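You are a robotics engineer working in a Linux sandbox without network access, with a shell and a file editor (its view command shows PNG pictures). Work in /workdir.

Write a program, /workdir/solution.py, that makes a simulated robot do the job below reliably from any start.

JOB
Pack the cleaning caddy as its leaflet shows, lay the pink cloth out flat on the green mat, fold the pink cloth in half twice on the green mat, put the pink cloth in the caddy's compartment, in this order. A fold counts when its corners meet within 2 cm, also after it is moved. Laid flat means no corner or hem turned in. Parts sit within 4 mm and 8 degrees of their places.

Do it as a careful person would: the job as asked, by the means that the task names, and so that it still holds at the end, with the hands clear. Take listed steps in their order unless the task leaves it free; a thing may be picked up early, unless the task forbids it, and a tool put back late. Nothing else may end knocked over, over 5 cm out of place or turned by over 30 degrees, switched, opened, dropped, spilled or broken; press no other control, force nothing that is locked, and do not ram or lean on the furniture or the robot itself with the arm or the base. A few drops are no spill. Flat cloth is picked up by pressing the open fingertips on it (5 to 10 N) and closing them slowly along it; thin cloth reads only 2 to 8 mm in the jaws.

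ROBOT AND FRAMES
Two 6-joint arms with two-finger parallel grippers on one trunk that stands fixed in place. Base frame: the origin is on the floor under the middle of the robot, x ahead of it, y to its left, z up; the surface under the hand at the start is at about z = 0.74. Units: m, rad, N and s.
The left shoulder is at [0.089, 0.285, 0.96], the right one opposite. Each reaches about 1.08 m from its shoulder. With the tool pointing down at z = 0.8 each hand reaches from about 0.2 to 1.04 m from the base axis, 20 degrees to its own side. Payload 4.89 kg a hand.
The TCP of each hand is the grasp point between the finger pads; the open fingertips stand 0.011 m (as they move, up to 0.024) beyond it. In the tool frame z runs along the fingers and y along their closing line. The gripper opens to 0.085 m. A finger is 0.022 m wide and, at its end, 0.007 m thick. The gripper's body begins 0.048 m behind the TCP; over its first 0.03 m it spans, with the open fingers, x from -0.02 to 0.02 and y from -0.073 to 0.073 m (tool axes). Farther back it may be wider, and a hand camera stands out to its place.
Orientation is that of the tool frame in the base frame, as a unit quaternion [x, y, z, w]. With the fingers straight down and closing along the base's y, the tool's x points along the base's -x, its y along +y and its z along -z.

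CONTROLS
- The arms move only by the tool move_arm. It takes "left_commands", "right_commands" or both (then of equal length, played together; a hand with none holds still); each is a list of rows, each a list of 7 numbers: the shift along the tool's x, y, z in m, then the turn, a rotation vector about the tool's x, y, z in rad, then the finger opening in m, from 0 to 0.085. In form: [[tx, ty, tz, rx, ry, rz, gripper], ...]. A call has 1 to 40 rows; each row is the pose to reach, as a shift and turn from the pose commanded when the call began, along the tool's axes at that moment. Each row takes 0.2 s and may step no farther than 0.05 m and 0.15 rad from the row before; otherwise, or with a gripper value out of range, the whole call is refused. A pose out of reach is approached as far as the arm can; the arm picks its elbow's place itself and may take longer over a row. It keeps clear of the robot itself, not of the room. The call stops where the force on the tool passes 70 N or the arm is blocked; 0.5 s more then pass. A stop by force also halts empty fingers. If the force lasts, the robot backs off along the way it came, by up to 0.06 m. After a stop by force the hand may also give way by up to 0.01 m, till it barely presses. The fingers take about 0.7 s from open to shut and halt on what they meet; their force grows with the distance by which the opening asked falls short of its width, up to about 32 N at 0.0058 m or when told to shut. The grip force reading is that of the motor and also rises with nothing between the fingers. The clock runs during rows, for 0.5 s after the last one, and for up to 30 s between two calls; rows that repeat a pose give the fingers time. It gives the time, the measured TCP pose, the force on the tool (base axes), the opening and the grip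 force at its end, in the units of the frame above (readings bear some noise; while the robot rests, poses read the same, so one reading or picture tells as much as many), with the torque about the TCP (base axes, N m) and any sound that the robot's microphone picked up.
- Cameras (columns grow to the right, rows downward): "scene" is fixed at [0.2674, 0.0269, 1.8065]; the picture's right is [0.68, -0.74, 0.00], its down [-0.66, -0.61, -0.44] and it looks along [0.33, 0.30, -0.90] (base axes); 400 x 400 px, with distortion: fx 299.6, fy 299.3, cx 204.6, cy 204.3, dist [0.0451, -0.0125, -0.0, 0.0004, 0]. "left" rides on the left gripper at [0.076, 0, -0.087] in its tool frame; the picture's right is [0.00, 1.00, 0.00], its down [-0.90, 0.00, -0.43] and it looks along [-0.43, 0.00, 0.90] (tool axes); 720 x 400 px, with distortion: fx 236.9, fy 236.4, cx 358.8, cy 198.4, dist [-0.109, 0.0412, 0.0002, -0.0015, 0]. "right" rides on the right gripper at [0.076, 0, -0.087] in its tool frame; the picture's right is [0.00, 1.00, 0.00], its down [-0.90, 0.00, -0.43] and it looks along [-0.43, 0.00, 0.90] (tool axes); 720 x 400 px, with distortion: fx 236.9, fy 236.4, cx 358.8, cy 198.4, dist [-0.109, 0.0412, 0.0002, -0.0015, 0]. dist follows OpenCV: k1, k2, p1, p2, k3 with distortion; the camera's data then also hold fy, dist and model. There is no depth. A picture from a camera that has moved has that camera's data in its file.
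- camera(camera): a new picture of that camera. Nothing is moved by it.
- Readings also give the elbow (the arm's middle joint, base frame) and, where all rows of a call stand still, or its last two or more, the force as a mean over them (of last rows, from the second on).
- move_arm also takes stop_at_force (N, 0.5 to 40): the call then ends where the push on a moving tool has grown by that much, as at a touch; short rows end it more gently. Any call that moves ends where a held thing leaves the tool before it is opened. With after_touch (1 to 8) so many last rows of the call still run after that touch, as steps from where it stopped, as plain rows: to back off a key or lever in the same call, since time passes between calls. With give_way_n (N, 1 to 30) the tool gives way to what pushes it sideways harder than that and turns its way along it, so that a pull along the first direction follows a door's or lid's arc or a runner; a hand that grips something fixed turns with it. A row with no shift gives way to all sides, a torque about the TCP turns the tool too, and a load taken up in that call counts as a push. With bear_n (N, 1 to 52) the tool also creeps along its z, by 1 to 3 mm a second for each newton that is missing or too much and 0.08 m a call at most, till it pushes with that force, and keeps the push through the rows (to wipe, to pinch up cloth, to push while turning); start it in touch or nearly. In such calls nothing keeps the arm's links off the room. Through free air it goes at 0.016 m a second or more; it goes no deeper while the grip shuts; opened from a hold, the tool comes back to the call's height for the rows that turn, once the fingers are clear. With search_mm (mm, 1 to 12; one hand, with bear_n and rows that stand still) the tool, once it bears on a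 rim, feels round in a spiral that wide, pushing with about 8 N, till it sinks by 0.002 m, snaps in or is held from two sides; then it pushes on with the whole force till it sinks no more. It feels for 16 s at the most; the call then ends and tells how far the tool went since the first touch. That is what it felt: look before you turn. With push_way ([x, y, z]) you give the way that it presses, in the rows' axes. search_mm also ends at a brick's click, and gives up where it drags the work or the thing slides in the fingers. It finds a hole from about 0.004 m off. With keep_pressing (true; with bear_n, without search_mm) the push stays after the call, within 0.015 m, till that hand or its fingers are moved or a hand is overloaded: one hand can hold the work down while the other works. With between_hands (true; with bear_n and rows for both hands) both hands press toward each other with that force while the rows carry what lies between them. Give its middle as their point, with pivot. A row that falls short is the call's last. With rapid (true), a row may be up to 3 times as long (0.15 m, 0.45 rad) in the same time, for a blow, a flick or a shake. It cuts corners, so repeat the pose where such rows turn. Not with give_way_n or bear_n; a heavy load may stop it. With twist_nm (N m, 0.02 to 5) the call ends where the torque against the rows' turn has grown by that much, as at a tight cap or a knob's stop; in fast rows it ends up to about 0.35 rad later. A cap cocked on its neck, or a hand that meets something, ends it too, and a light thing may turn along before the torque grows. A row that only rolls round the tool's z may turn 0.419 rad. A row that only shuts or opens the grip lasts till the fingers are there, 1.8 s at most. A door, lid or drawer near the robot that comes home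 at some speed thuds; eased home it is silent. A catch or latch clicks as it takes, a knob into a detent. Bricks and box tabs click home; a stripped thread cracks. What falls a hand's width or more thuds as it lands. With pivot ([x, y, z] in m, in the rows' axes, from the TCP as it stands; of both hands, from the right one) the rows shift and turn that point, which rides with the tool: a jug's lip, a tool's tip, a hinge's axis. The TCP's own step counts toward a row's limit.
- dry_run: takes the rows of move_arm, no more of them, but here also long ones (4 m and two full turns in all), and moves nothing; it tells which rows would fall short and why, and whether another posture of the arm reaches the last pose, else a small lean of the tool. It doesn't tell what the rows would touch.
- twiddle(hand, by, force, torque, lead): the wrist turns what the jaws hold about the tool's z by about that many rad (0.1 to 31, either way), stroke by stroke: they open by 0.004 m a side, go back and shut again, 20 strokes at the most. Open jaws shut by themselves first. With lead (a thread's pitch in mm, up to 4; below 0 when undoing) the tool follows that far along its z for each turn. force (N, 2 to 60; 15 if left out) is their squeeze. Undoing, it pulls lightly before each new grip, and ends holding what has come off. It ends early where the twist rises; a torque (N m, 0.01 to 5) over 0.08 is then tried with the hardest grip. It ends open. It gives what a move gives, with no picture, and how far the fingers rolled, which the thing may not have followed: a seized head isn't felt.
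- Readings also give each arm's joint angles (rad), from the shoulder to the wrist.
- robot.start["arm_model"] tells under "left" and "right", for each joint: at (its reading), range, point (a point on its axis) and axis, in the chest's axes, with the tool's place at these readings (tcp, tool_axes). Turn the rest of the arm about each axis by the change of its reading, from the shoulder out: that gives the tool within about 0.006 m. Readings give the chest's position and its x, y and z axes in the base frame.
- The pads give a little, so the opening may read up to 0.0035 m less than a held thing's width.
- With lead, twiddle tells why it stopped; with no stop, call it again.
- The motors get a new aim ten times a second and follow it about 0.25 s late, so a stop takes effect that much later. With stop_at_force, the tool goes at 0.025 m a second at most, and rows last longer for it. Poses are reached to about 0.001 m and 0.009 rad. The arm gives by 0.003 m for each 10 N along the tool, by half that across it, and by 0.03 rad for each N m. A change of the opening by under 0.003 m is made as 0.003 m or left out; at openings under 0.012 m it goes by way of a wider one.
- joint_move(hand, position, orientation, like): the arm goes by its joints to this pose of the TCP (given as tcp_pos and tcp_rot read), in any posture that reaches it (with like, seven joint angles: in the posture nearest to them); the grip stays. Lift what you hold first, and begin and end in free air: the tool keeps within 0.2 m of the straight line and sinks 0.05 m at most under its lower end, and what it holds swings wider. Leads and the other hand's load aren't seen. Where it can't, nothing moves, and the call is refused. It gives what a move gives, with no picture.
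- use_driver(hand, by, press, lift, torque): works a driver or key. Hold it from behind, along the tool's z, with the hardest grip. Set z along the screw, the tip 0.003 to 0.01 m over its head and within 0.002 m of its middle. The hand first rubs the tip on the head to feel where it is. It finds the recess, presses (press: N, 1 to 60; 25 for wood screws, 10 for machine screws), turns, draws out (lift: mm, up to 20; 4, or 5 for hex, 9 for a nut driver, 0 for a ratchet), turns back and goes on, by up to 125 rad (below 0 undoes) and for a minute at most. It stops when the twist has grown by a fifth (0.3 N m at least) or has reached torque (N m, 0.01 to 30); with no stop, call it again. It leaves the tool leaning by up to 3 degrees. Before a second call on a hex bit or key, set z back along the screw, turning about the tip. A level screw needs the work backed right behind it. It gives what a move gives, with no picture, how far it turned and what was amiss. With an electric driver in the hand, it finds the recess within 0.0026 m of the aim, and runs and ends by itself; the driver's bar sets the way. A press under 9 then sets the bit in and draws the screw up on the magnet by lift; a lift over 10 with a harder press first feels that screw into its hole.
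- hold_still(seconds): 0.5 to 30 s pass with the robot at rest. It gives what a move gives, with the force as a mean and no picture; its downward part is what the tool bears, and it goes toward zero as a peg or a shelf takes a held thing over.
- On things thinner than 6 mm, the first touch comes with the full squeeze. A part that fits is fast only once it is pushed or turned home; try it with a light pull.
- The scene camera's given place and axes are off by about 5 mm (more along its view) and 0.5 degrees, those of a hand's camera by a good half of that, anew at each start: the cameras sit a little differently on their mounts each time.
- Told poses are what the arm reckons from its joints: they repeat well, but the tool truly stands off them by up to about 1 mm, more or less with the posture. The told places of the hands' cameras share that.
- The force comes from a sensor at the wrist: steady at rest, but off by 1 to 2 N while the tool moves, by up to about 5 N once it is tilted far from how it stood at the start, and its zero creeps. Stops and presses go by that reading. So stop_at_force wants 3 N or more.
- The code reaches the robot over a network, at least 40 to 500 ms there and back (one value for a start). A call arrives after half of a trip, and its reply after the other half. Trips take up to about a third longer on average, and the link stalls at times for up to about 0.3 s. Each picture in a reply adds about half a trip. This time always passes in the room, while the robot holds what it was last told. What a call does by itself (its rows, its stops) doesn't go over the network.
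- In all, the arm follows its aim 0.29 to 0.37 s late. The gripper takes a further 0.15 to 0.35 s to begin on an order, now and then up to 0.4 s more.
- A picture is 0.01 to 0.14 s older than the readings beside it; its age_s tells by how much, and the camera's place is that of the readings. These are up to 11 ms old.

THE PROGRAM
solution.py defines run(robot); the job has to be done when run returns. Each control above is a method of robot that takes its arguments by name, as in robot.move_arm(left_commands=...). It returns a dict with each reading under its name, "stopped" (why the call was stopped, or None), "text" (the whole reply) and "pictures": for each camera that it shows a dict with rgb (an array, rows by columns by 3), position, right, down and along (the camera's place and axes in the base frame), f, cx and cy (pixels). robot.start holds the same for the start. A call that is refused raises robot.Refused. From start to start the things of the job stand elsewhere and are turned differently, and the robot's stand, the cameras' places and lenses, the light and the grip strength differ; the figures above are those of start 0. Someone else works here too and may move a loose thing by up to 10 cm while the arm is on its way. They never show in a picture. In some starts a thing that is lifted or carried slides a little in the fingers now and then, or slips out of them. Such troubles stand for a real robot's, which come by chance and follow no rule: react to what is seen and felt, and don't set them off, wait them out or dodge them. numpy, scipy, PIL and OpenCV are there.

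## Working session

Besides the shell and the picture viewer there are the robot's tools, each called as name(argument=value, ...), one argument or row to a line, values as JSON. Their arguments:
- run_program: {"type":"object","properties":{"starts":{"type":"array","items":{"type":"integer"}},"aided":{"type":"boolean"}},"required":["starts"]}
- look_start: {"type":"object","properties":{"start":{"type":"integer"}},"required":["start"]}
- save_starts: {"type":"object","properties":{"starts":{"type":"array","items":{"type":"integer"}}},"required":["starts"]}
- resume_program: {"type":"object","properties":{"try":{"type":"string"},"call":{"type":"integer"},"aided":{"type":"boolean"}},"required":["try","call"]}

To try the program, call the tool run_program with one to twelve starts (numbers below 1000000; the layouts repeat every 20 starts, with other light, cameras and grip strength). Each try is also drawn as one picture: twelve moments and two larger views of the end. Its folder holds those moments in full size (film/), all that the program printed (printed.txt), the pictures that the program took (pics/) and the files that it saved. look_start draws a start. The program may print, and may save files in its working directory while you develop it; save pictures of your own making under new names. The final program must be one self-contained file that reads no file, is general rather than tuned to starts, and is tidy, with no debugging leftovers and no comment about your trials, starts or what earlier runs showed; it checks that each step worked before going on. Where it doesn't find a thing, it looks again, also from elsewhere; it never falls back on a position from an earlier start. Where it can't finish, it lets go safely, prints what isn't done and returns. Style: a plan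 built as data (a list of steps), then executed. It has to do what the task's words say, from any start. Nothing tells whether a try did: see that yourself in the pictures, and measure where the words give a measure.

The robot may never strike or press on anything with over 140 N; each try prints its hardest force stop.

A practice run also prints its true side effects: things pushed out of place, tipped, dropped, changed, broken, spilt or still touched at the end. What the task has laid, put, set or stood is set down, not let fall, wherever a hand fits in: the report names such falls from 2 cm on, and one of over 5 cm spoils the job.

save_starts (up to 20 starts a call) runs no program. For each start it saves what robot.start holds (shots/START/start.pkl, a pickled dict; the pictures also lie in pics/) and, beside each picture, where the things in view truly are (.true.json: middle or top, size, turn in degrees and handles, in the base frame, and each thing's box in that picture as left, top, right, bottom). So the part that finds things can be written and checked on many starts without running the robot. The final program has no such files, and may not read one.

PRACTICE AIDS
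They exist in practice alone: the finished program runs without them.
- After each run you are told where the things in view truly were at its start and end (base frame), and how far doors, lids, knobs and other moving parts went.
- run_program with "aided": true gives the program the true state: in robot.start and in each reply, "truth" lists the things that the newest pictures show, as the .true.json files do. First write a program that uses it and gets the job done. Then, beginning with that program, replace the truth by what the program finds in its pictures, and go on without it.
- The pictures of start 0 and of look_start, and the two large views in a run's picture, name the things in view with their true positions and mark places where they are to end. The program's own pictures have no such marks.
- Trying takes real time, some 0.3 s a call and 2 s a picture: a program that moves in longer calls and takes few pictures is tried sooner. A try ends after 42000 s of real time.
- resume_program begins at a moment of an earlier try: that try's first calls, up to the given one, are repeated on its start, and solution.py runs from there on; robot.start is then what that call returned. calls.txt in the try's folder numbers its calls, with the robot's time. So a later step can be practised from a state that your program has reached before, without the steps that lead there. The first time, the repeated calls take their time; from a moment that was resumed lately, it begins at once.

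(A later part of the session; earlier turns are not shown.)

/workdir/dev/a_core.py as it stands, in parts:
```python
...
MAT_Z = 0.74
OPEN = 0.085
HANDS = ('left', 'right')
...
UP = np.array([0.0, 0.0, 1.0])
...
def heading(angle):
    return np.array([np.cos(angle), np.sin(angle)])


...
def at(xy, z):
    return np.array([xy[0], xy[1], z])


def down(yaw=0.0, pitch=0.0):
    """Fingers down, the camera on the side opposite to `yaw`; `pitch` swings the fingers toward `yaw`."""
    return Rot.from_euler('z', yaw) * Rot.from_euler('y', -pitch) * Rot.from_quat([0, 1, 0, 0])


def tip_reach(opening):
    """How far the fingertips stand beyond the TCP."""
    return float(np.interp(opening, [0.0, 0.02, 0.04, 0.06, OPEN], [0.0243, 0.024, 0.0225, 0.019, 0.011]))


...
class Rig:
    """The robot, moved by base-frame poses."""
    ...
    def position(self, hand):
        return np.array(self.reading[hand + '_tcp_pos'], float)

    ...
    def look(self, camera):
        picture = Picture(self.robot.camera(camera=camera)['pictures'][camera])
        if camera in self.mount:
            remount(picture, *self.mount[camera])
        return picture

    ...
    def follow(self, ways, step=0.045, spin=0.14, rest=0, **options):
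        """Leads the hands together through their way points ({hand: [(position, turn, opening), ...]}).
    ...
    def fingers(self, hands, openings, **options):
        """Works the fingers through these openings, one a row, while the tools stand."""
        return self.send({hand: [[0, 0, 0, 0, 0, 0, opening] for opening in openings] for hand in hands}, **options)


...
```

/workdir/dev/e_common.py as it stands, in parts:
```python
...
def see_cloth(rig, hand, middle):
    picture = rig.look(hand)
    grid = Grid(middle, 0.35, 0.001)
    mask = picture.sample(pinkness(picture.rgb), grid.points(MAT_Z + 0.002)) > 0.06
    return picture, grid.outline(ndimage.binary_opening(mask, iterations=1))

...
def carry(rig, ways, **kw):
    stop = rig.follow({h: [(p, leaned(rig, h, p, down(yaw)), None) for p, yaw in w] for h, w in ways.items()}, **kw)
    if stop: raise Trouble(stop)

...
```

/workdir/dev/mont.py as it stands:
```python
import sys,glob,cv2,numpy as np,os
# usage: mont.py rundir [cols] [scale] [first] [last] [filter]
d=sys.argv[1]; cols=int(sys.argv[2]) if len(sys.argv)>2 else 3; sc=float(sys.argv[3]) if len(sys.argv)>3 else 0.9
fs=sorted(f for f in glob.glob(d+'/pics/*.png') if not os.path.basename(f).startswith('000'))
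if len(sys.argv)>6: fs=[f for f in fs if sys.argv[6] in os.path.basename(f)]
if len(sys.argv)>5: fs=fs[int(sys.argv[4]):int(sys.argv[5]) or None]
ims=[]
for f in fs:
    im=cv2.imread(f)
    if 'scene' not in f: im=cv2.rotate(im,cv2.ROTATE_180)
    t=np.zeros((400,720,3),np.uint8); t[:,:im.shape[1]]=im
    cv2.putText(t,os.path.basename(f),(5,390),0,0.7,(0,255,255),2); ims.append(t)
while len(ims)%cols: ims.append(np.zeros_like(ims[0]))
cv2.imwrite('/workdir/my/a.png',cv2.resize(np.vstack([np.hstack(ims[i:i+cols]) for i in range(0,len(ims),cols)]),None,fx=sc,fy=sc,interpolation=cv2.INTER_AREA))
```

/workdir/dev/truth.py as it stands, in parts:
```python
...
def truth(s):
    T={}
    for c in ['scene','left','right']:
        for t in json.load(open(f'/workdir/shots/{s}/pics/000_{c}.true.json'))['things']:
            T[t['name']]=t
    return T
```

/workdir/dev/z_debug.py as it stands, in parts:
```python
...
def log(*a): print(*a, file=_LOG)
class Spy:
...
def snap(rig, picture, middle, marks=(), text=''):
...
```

View /workdir/my/a.png

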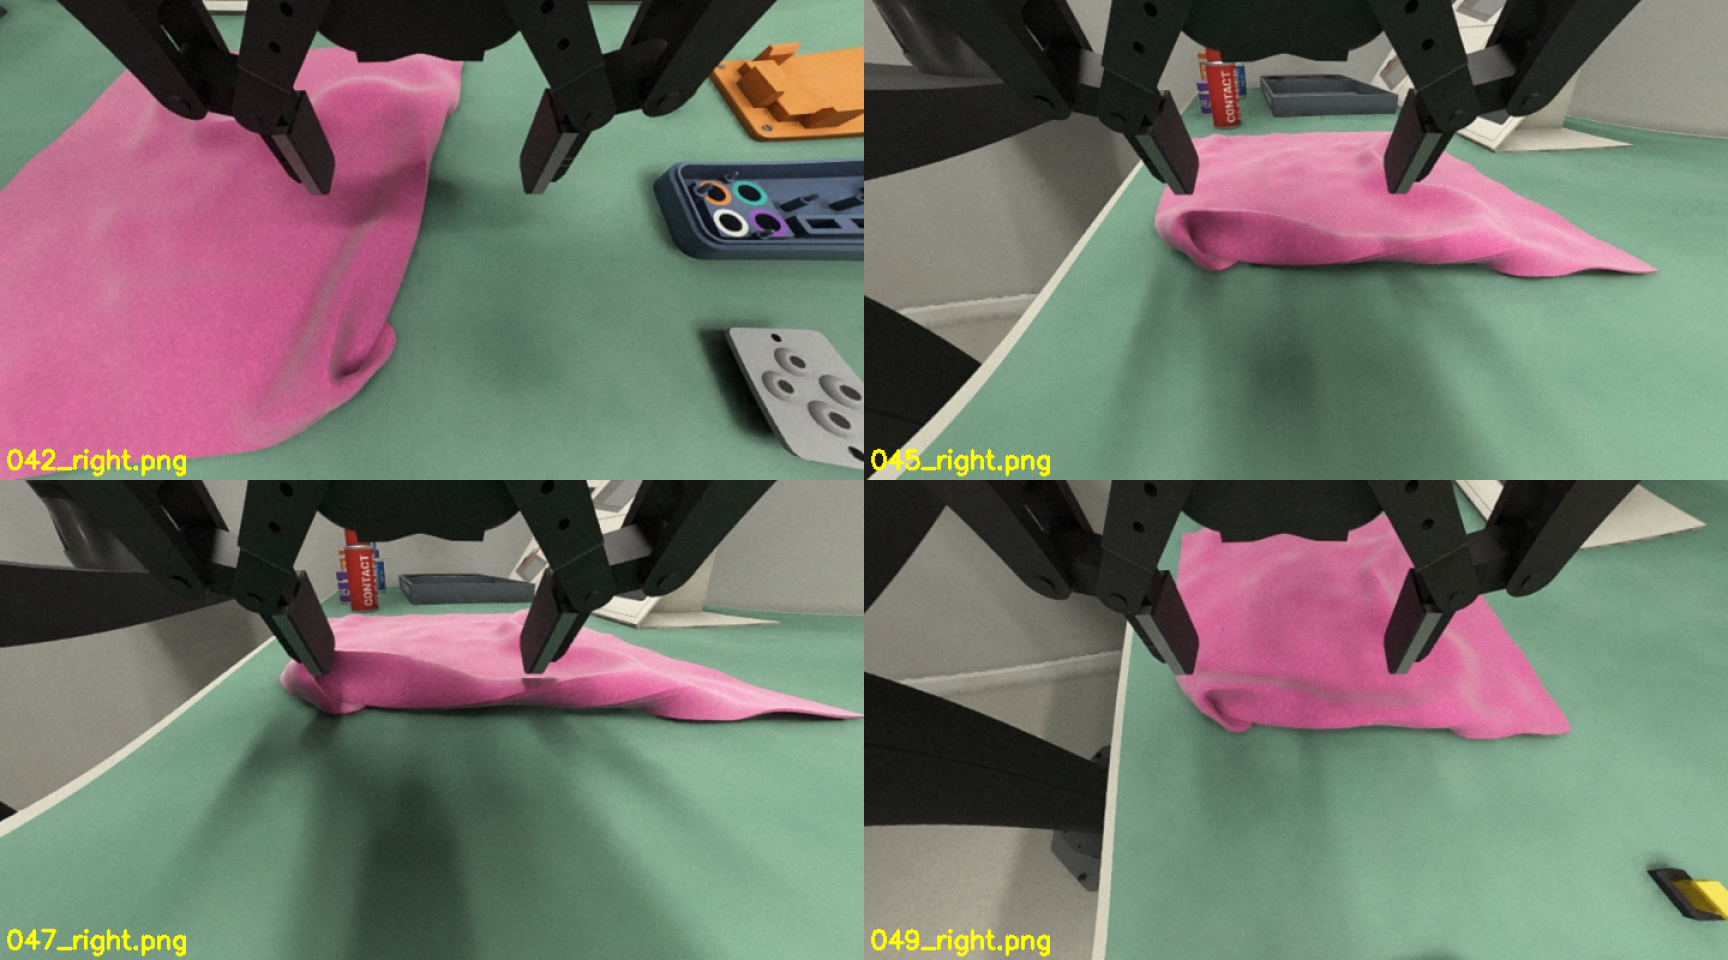

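```bash
cd /workdir; cat >> dev/e_common.py <<'EOF'
def pinch2(rig, spots, opening=0.04, force=7, steps=(0.03, 0.02, 0.012, 0, 0), pitch=0.0):
    ways = {}
    for hand, (xy, yaw) in spots.items():
        R = down(yaw, pitch); z = R.apply(UP)
        low = at(xy, MAT_Z + 0.009 + 0.011 * abs(np.sin(pitch))) - z * tip_reach(opening)
        ways[hand] = [(low - 0.07 * z, R, opening), (low - 0.015 * z, R, opening), (low, R, opening)]
    rig.follow(ways)
    rig.fingers(list(spots), [opening] * 4 + list(steps), bear_n=force)

def corners(robot):
    return np.array(robot.truth['pink cloth']['own_corners'])
def sides(robot, text=''):
    c = corners(robot); log('   sides', text, np.linalg.norm(c - np.roll(c, -1, 0), axis=1).round(3))
EOF
cat > dev/e3.py <<'EOF'
def run(robot):
    robot = Spy(robot); rig = Rig(robot)
    c = corners(robot)[:, :2]
    k = np.pi / 4
    pinch2(rig, {'left': (c[0] - 0.028 * heading(k), k), 'right': (c[3] - 0.028 * heading(-k), -k)})
    rig.look('left'); rig.look('right')
    L, R = rig.position('left'), rig.position('right')
    both = lambda dx, z: {'left': [(at(L[:2] + [dx, 0], z), None, None)], 'right': [(at(R[:2] + [dx, 0], z), None, None)]}
    rig.follow(both(-0.1, 1.1), rest=2); rig.look('scene'); sides(robot, 'hang')
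    def shake(pts):
        ways = {h: [] for h in HANDS}
        for dx, z in pts:
            for h, w in both(dx, z).items(): ways[h] += w
        rig.follow(ways, step=0.149, rapid=True, rest=3); rig.look('scene'); sides(robot, 'shake')
    shake([(-0.1, 1.22), (-0.1, 1.22), (-0.1, 1.08), (-0.1, 1.08), (-0.1, 1.22), (-0.1, 1.22), (-0.1, 1.08)])
    shake([(-0.03, 1.1), (-0.17, 1.1), (-0.17, 1.1), (-0.03, 1.1), (-0.03, 1.1), (-0.17, 1.1), (-0.17, 1.1), (-0.1, 1.1)])
    rig.follow(both(-0.3, 1.05)); rig.look('scene')
    w = {h: both(-0.3, 1.01)[h] + both(-0.25, 0.99)[h] + both(0.0, 0.772)[h] for h in HANDS}
    rig.follow(w, step=0.03)
    rig.fingers(HANDS, [0.04])
    rig.follow({k: [(rig.position(k) + [0, 0, 0.08], None, OPEN)] for k in HANDS})
    mid = np.array([0.59, -0.02])
    carry(rig, {'right': [(np.array([0.45, -0.29, 1.03]), 0)], 'left': [(at(mid + [-0.02, 0.02], 1.08), 0)]})
    pic, line = see_cloth(rig, 'left', mid); sides(robot)
    snap(rig, pic, mid, [], 'flat')
EOF
cat dev/a_core.py dev/z_debug.py dev/e_common.py dev/e3.py > solution.py
```

```text
(no output)
```

resume_program(
  try="runs/007_start19",
  call=28,
  aided=true,
)

```text
start 19: the program ran to its end; ended at 116 s after 17 calls; force stops 0; side effects: none; picture: runs/009_start19/film.png
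truly, at the start (base frame, m): alcohol bottle middle [0.504, 0.42, 0.789], turned -70.0 degrees; contact cleaner can middle [0.488, 0.181, 0.792], turned -43.0 degrees; swab tube middle [0.46, 0.535, 0.785], turned 162.0 degrees; flux pen middle [0.483, 0.339, 0.799], turned -90.0 degrees; grease pot middle [0.463, 0.277, 0.765], turned -107.0 degrees; solder tube middle [0.44, 0.449, 0.783], turned -91.0 degrees; pink cloth middle [0.655, -0.044, 0.758], its own corners [[0.617, -0.074, 0.741], [0.6, 0.005, 0.75], [0.568, -0.04, 0.752], [0.794, -0.105, 0.753]], 25% lying open; green mat top [0.748, -0.062, 0.74], turned 90.0 degrees; caddy's compartment top [0.66, 0.323, 0.745], turned 90.0 degrees; direction contact pad middle [0.473, -0.3, 0.75], turned -90.0 degrees; cleaning caddy middle [0.66, 0.385, 0.755], turned -90.0 degrees; menu key middle [0.723, -0.265, 0.747], turned -90.0 degrees; direction key middle [0.663, -0.315, 0.747], turned -90.0 degrees; front shell middle [0.563, -0.365, 0.752], turned -90.0 degrees; menu key middle [0.723, -0.315, 0.747], turned -90.0 degrees; button contact pad middle [0.473, -0.375, 0.75], turned -90.0 degrees
truly, at the end (base frame, m): alcohol bottle middle [0.504, 0.42, 0.789], turned -70.0 degrees; contact cleaner can middle [0.488, 0.181, 0.792], turned -43.0 degrees; swab tube middle [0.46, 0.535, 0.785], turned 162.0 degrees; flux pen middle [0.483, 0.339, 0.799], turned -90.0 degrees; grease pot middle [0.463, 0.277, 0.765], turned -107.0 degrees; solder tube middle [0.44, 0.449, 0.783], turned -91.0 degrees; pink cloth middle [0.596, -0.033, 0.742], its own corners [[0.742, 0.106, 0.741], [0.455, 0.116, 0.744], [0.453, -0.177, 0.741], [0.735, -0.175, 0.744]], 95% lying open; green mat top [0.748, -0.062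, 0.74], turned 90.0 degrees; caddy's compartment top [0.66, 0.323, 0.745], turned 90.0 degrees; direction contact pad middle [0.473, -0.3, 0.75], turned -90.0 degrees; button contact pad middle [0.473, -0.375, 0.75], turned -90.0 degrees; front shell middle [0.563, -0.365, 0.752], turned -90.0 degrees; menu contact pad middle [0.473, -0.445, 0.75], turned -90.0 degrees; direction key middle [0.663, -0.315, 0.747], turned -90.0 degrees; menu key middle [0.723, -0.315, 0.747], turned -90.0 degrees; menu key middle [0.723, -0.265, 0.747], turned -90.0 degrees
```

```bash
cd /workdir; d=$(ls -d runs/* | tail -1); cat $d/log.txt; python3 dev/mont.py $d 4 0.7 -7 0
```

```text
#1 t=85.2 l[0.7162, 0.0946, 0.7718] F[0.0, 0.1, 0.1] w0.0400 r[0.7077, -0.1487, 0.7709] F[0.7, -0.2, 0.5] w0.0400  (6s)
#2 t=93.5 l[0.7165, 0.0939, 0.7658] F[0.0, -0.7, 7.5] w0.0029 r[0.7077, -0.1478, 0.7654] F[0.5, 1.6, 8.0] w0.0029 bear_n=7  (71s)
#3 pic left cloth [[0.736, 0.112, 0.742], [0.46, 0.121, 0.744], [0.519, -0.105, 0.741], [0.722, -0.171, 0.753]] open 0.77 top 0.767
#4 pic right cloth [[0.736, 0.112, 0.742], [0.46, 0.121, 0.744], [0.519, -0.105, 0.741], [0.722, -0.171, 0.753]] open 0.77 top 0.767
#5 t=96.7 l[0.6178, 0.0925, 1.0971] F[0.2, -0.3, -0.6] w0.0029 r[0.6079, -0.1487, 1.0969] F[-0.3, -0.3, -0.1] w0.0029  (31s)
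#6 pic scene cloth [[0.636, 0.109, 1.073], [0.637, 0.092, 0.836], [0.631, -0.163, 0.848], [0.622, -0.171, 1.085]] open 0.14 top 1.086
   sides hang [0.238 0.255 0.237 0.281]
#7 t=99.8 l[0.6166, 0.0934, 1.08] F[0.7, -0.8, -0.4] w0.0029 r[0.6077, -0.1475, 1.0799] F[0.3, 0.9, -0.1] w0.0029 rapid=True  (31s)
#8 pic scene cloth [[0.635, 0.11, 1.056], [0.625, 0.092, 0.816], [0.601, -0.17, 0.827], [0.622, -0.17, 1.068]] open 0.15 top 1.069
   sides shake [0.241 0.263 0.242 0.281]
#9 t=103.1 l[0.6164, 0.094, 1.1002] F[0.1, -1.2, -0.1] w0.0029 r[0.6083, -0.1475, 1.0993] F[-0.2, 0.8, -0.3] w0.0029 rapid=True  (31s)
#10 pic scene cloth [[0.635, 0.111, 1.076], [0.602, 0.098, 0.834], [0.573, -0.179, 0.844], [0.622, -0.17, 1.088]] open 0.18 top 1.088
   sides shake [0.245 0.279 0.249 0.282]
#11 t=105.3 l[0.4166, 0.0937, 1.05] F[0.4, -1.5, -0.2] w0.0029 r[0.4064, -0.1483, 1.0501] F[-0.1, 0.8, 0.5] w0.0029  (27s)
#12 pic scene cloth [[0.435, 0.111, 1.026], [0.419, 0.101, 0.785], [0.4, -0.182, 0.793], [0.421, -0.171, 1.039]] open 0.13 top 1.039
#13 t=109.5 l[0.7155, 0.0948, 0.7708] F[-0.1, -1.2, -0.4] w0.0029 r[0.709, -0.1475, 0.7722] F[-0.7, 0.7, -0.1] w0.0029  (57s)
#14 t=111.2 l[0.7154, 0.0947, 0.7708] F[0.5, -0.2, 0.3] w0.0397 r[0.7088, -0.1476, 0.7721] F[-0.6, -0.7, 0.0] w0.0397  (22s)
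#15 t=113.2 l[0.7152, 0.0949, 0.851] F[0.4, -0.3, -0.2] w0.0848 r[0.7076, -0.1479, 0.8523] F[0.2, -0.6, 0.0] w0.0851  (14s)
#16 t=115.6 l[0.5705, -0.0009, 1.0798] F[0.6, -0.6, -0.2] w0.0848 r[0.4504, -0.29, 1.0292] F[0.2, -0.6, 0.3] w0.0851  (9s)
#17 pic left cloth [[0.742, 0.106, 0.741], [0.455, 0.116, 0.744], [0.453, -0.177, 0.741], [0.735, -0.175, 0.744]] open 0.95 top 0.753
   sides  [0.287 0.293 0.282 0.281]
```

View /workdir/my/a.png

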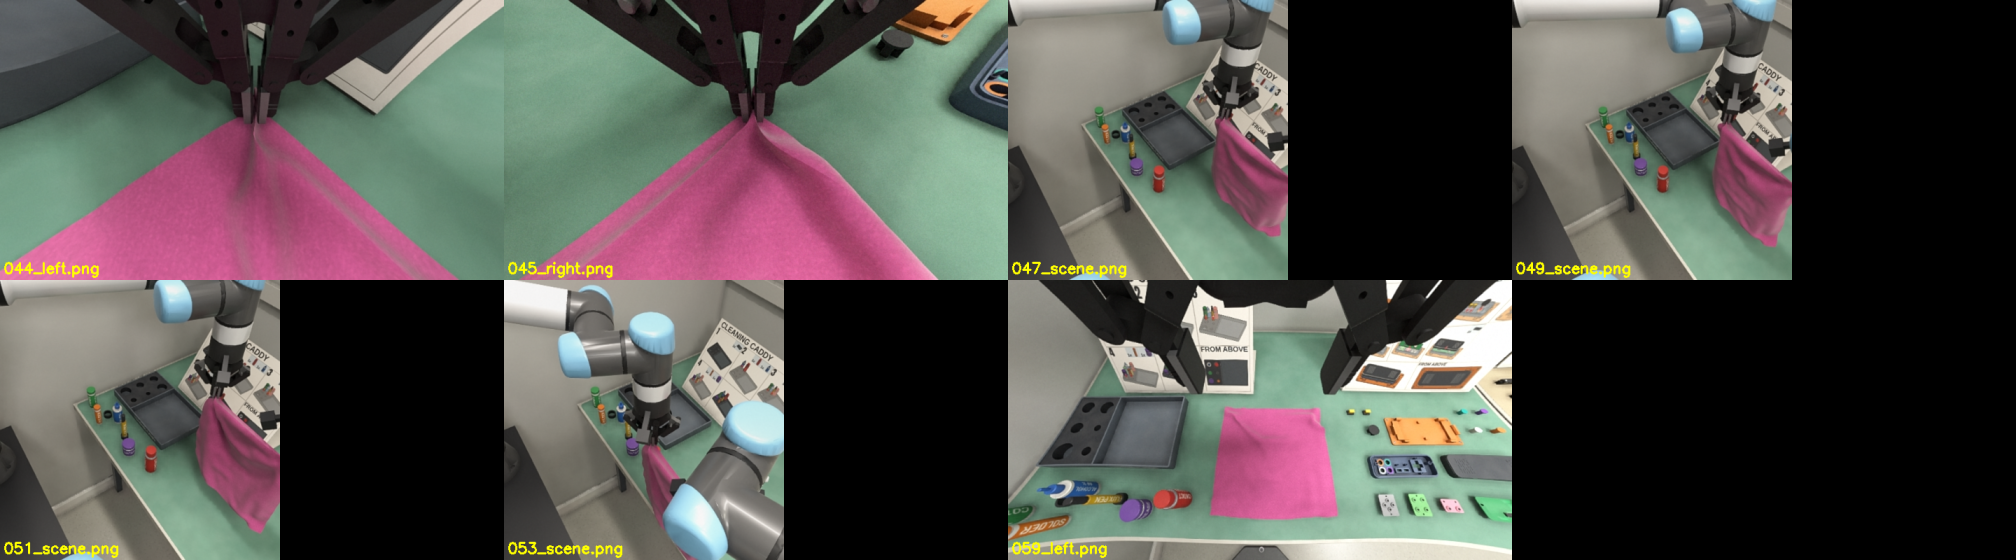

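```bash
cd /workdir && ls . dev runs && cat dev/a_core.py
```

```text
.:
dev
my
pics
runs
shots
solution.py
start0

dev:
a_core.py
base.py
camlib.py
e1.py
e2.py
e3.py
e_common.py
mont.py
snaps.py
t1.py
t2.py
t3.py
truth.py
z_debug.py

runs:
002_start1
003_start0
004_start0
004_start10
005_start8
006_start19
007_start11
007_start14
007_start19
007_start39
008_start19
009_start19
import cv2
import numpy as np
from scipy import ndimage
from scipy.optimize import least_squares
from scipy.spatial.transform import Rotation as Rot

MAT_Z = 0.74
OPEN = 0.085
HANDS = ('left', 'right')
SIDE = {'left': 1.0, 'right': -1.0}
OTHER = {'left': 'right', 'right': 'left'}
UP = np.array([0.0, 0.0, 1.0])


class Trouble(Exception):
    """A step did not work out."""


# ---------------------------------------------------------------- geometry

def unit(v):
    v = np.asarray(v, float)
    return v / max(np.linalg.norm(v), 1e-9)


def heading(angle):
    return np.array([np.cos(angle), np.sin(angle)])


def angle_of(v):
    return float(np.arctan2(v[1], v[0]))


def wrap(angle):
    return (angle + np.pi) % (2 * np.pi) - np.pi


def cross2(a, b):
    return a[..., 0] * b[..., 1] - a[..., 1] * b[..., 0]


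def at(xy, z):
    return np.array([xy[0], xy[1], z])


def down(yaw=0.0, pitch=0.0):
    """Fingers down, the camera on the side opposite to `yaw`; `pitch` swings the fingers toward `yaw`."""
    return Rot.from_euler('z', yaw) * Rot.from_euler('y', -pitch) * Rot.from_quat([0, 1, 0, 0])


def tip_reach(opening):
    """How far the fingertips stand beyond the TCP."""
    return float(np.interp(opening, [0.0, 0.02, 0.04, 0.06, OPEN], [0.0243, 0.024, 0.0225, 0.019, 0.011]))


# ---------------------------------------------------------------- pictures

class Picture:
    """A camera picture with its projection."""

    def __init__(self, data):
        self.rgb = np.asarray(data['rgb'])
        self.position = np.array(data['position'], float)
        self.axes = Rot.from_matrix(np.array([data['right'], data['down'], data['along']], float).T).as_matrix()
        self.focal = np.array([data['f'], data.get('fy', data['f'])], float)
        self.centre = np.array([data['cx'], data['cy']], float)
        self.dist = np.array(data.get('dist', np.zeros(5)), float)

    def project(self, points):
        """Pixels of base-frame points; points outside the lens's field land far off the picture."""
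        q = (np.asarray(points, float) - self.position) @ self.axes
        depth = np.maximum(q[..., 2], 1e-6)
        x, y = np.clip(q[..., 0] / depth, -4, 4), np.clip(q[..., 1] / depth, -4, 4)
        k1, k2, p1, p2, k3 = self.dist
        r2 = x * x + y * y
        gain = np.maximum(1 + r2 * (k1 + r2 * (k2 + r2 * k3)), 0.5)
        return np.stack([x * gain + 2 * p1 * x * y + p2 * (r2 + 2 * x * x),
                         y * gain + p1 * (r2 + 2 * y * y) + 2 * p2 * x * y], -1) * self.focal + self.centre

    def rays(self, pixels):
        lens = np.array([[self.focal[0], 0, self.centre[0]], [0, self.focal[1], self.centre[1]], [0, 0, 1]])
        flat = cv2.undistortPointsIter(np.asarray(pixels, float).reshape(-1, 1, 2), lens, self.dist, None, None,
                                       (cv2.TERM_CRITERIA_COUNT, 30, 0)).reshape(-1, 2)
        return np.c_[flat, np.ones(len(flat))] @ self.axes.T

    def on_level(self, pixels, z):
        """Where the pixels' rays meet the level plane at height z."""
        rays = self.rays(pixels)
        return (self.position + rays * (z - self.position[2]) / np.minimum(rays[:, 2:], -1e-3))[:, :2]

    def sample(self, layer, points, outside=0.0):
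        """Values of a picture layer at base-frame points."""
        pixels = self.project(points).astype(np.float32)
        shape = pixels.shape[:-1]
        pixels = pixels.reshape(shape[0], -1, 2)
        values = cv2.remap(layer, pixels[..., 0], pixels[..., 1], cv2.INTER_LINEAR, borderValue=(outside,) * 3)
        return values.reshape(shape + layer.shape[2:])


class Grid:
    """A level raster of the bench: rows run along x, columns along y."""

    def __init__(self, middle, half, cell):
        self.cell = cell
        self.low = np.asarray(middle, float)[:2] - half
        counts = np.ceil(2 * np.broadcast_to(half, 2) / cell).astype(int) + 1
        self.xy = self.low + cell * np.stack(np.meshgrid(*map(np.arange, counts), indexing='ij'), -1)

    def points(self, z):
        return np.dstack([self.xy, np.full(self.xy.shape[:2], z)])

    def outline(self, mask):
        """The outline of the mask's largest patch, counter-clockwise, in metres."""
        contours, _ = cv2.findContours(mask.astype(np.uint8), cv2.RETR_EXTERNAL, cv2.CHAIN_APPROX_NONE)
        line = self.low + self.cell * max(contours, key=cv2.contourArea)[:, 0, ::-1]
        return line if cross2(line, np.roll(line, -1, 0)).sum() > 0 else line[::-1]

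    def value(self, layer, xy):
        index = np.moveaxis((np.asarray(xy) - self.low) / self.cell, -1, 0)
        return ndimage.map_coordinates(np.asarray(layer, np.float32), index.reshape(2, -1), order=1).reshape(index.shape[1:])


# ---------------------------------------------------------------- arms

class Arm:
    """Kinematics of one arm, for many poses at once."""

    def __init__(self, model, chest, chest_axes):
        to_base = np.array(chest_axes, float).T
        self.moving = [i for i, axis in enumerate(model['axis']) if np.any(axis)]
        self.zero = np.array(model['at'])[self.moving]
        self.limits = np.array(model['range'])[self.moving]
        self.points = np.array(model['point'])[self.moving] @ to_base.T + chest
        self.axes = np.array([unit(model['axis'][i]) for i in self.moving]) @ to_base.T
        self.tcp = to_base @ model['tcp'] + chest
        self.tool = Rot.from_matrix(to_base @ np.array(model['tool_axes']).T).as_matrix()

    def forward(self, angles):
        """Joint points, joint axes, TCP and tool axes for each row of joint angles."""
        turn, shift = np.tile(np.eye(3), (len(angles), 1, 1)), np.zeros((len(angles), 3))
        points, axes = [], []
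        for point, axis, change in zip(self.points, self.axes, (angles - self.zero).T):
            points.append(turn @ point + shift)
            axes.append(turn @ axis)
            turn = turn @ Rot.from_rotvec(change[:, None] * axis).as_matrix()
            shift = points[-1] - turn @ point
        return np.stack(points, 1), np.stack(axes, 1), turn @ self.tcp + shift, turn @ self.tool

    def solve(self, positions, turns):
        """Joint angles for TCP poses in the working posture, and whether each is reached with room to spare."""
        positions = np.atleast_2d(positions)
        turns = np.broadcast_to(turns.as_matrix(), (len(positions), 3, 3))
        angles = np.tile(self.zero, (len(positions), 1))
        for _ in range(30):
            points, axes, tcp, tool = self.forward(angles)
            miss = np.c_[positions - tcp, 0.3 * Rot.from_matrix(turns @ tool.transpose(0, 2, 1)).as_rotvec()]
            lever = np.dstack([np.cross(axes, tcp[:, None] - points), 0.3 * axes])
            step = np.linalg.solve(lever @ lever.transpose(0, 2, 1) + 1e-4 * np.eye(6), lever @ miss[..., None])[..., 0]
            angles = angles + step / np.maximum(1, np.abs(step).max(1, keepdims=True) / 0.35)
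        angles[:, 5] = wrap(angles[:, 5])
        spare = np.array([0.1, 0.1, 0.25, 0.1, 0.1, 0.12])
        inside = ((angles > self.limits[:, 0] + spare) & (angles < self.limits[:, 1] - spare)).all(1)
        return angles, inside & (np.linalg.norm(miss, axis=1) < 5e-4) & (np.sin(angles[:, 4]) > 0.3)

    def reaches(self, position, turn):
        return bool(self.solve(position, turn)[1].all())

    def link_balls(self, angles):
        """Balls (centres, radii) that cover the elbow, the forearm and the wrist."""
        points = self.forward(angles)[0]
        spans = [(2, 3, (0, 0.25, 0.5, 0.75), 0.055), (3, 4, (-0.16, 0.2, 0.6, 1.0), 0.046), (4, 5, (0.5, 1.0), 0.046)]
        centres = [points[:, a] + t * (points[:, b] - points[:, a]) for a, b, shares, _ in spans for t in shares]
        return np.stack(centres, 1), np.array([radius for _, _, shares, radius in spans for _ in shares])


def hand_balls(opening):
    """Balls (tool-frame centres, radii) that cover the gripper and its camera."""
    half, tip = opening / 2, tip_reach(opening)
    balls = [(0, 0, z, 0.04) for z in (-0.11, -0.14, -0.17, -0.2, -0.24)]
    balls += [(0, 0, -0.07, 0.026), (0.081, 0, -0.097, 0.019), (0.055, 0, -0.11, 0.01)]
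    balls += [(-0.043, 0, z, 0.019) for z in (-0.092, -0.112)]
    for s in (-1, 1):
        elbow = np.array([half + 0.019, tip - 0.051])
        shoulder = np.array([np.interp(opening, [0, 0.04, OPEN], [0.055, 0.063, 0.061]), tip - 0.097])
        balls += [(x, s * (half + 0.0055), tip - z, 0.007) for x in (-0.006, 0.006) for z in (0.007, 0.018, 0.03)]
        balls += [(x, s * y, z, 0.011) for x in (-0.006, 0.006) for y, z in np.linspace(elbow, shoulder, 4)]
        balls += [(0, s * 0.022, -0.075, 0.023), (0, s * (half / 2 + 0.012), tip - 0.06, 0.018)]
    balls = np.array(balls)
    return balls[:, :3], balls[:, 3]


class Rig:
    """The robot, moved by base-frame poses."""

    def __init__(self, robot):
        self.robot = robot
        self.reading = robot.start
        self.grip = {hand: OPEN for hand in HANDS}
        chest = np.array(self.reading['chest position'], float)
        self.arms = {hand: Arm(self.reading['arm_model'][hand], chest, self.reading['chest axes']) for hand in HANDS}
        self.mount = {hand: (Rot.identity(), np.zeros(3)) for hand in HANDS}

    def position(self, hand):
        return np.array(self.reading[hand + '_tcp_pos'], float)

    def turn(self, hand):
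        return Rot.from_quat(self.reading[hand + '_tcp_rot'])

    def width(self, hand):
        return self.reading[hand + '_grip_width']

    def force(self, hand):
        return np.array(self.reading[hand + '_contact_force'], float)

    def look(self, camera):
        picture = Picture(self.robot.camera(camera=camera)['pictures'][camera])
        if camera in self.mount:
            remount(picture, *self.mount[camera])
        return picture

    def send(self, rows, **options):
        """Plays tool-frame rows ({hand: rows}) and tells why they stopped, if they did."""
        commands = {hand + '_commands': np.asarray(rows[hand], float).tolist() for hand in rows}
        self.reading = self.robot.move_arm(**commands, **options)
        for hand in rows:
            self.grip[hand] = float(rows[hand][-1][6])
        return self.reading['stopped']

    def follow(self, ways, step=0.045, spin=0.14, rest=0, **options):
        """Leads the hands together through their way points ({hand: [(position, turn, opening), ...]}).

        A turn or opening of None stays as it is. Returns the reason of a stop, or None.
        """
        poses = {hand: [(self.position(hand), self.turn(hand), self.grip[hand])] for hand in ways}
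        for stage in zip(*ways.values()):
            legs = {}
            for hand, (position, turn, opening) in zip(ways, stage):
                p, r, g = poses[hand][-1]
                swing = np.zeros(3) if turn is None else (r.inv() * turn).as_rotvec()
                legs[hand] = (p, r, np.asarray(position, float) - p, swing, g if opening is None else opening)
            count = int(np.ceil(max(max(np.linalg.norm(leg[2]) / step, np.linalg.norm(leg[3]) / spin, 1)
                                    for leg in legs.values())))
            for hand, (p, r, shift, swing, opening) in legs.items():
                poses[hand] += [(p + t * shift, r * Rot.from_rotvec(t * swing), opening)
                                for t in np.arange(1, count + 1) / count]
        poses = {hand: way + way[-1:] * rest for hand, way in poses.items()}
        total = len(next(iter(poses.values())))
        for first in range(1, total, 40):
            rows = {}
            for hand, way in poses.items():
                origin, back = way[first - 1][0], way[first - 1][1].inv()
                rows[hand] = [[*back.apply(p - origin), *(back * r).as_rotvec(), g] for p, r, g in way[first:first + 40]]
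            stopped = self.send(rows, **options)
            if stopped:
                return stopped
        return None

    def go(self, hand, position, turn=None, opening=None, **options):
        return self.follow({hand: [(position, turn, opening)]}, **options)

    def fingers(self, hands, openings, **options):
        """Works the fingers through these openings, one a row, while the tools stand."""
        return self.send({hand: [[0, 0, 0, 0, 0, 0, opening] for opening in openings] for hand in hands}, **options)


def remount(picture, turn, shift):
    """Corrects a picture's pose by a small turn and shift in the camera's own axes."""
    picture.position = picture.position + picture.axes @ shift
    picture.axes = picture.axes @ turn.as_matrix()
```

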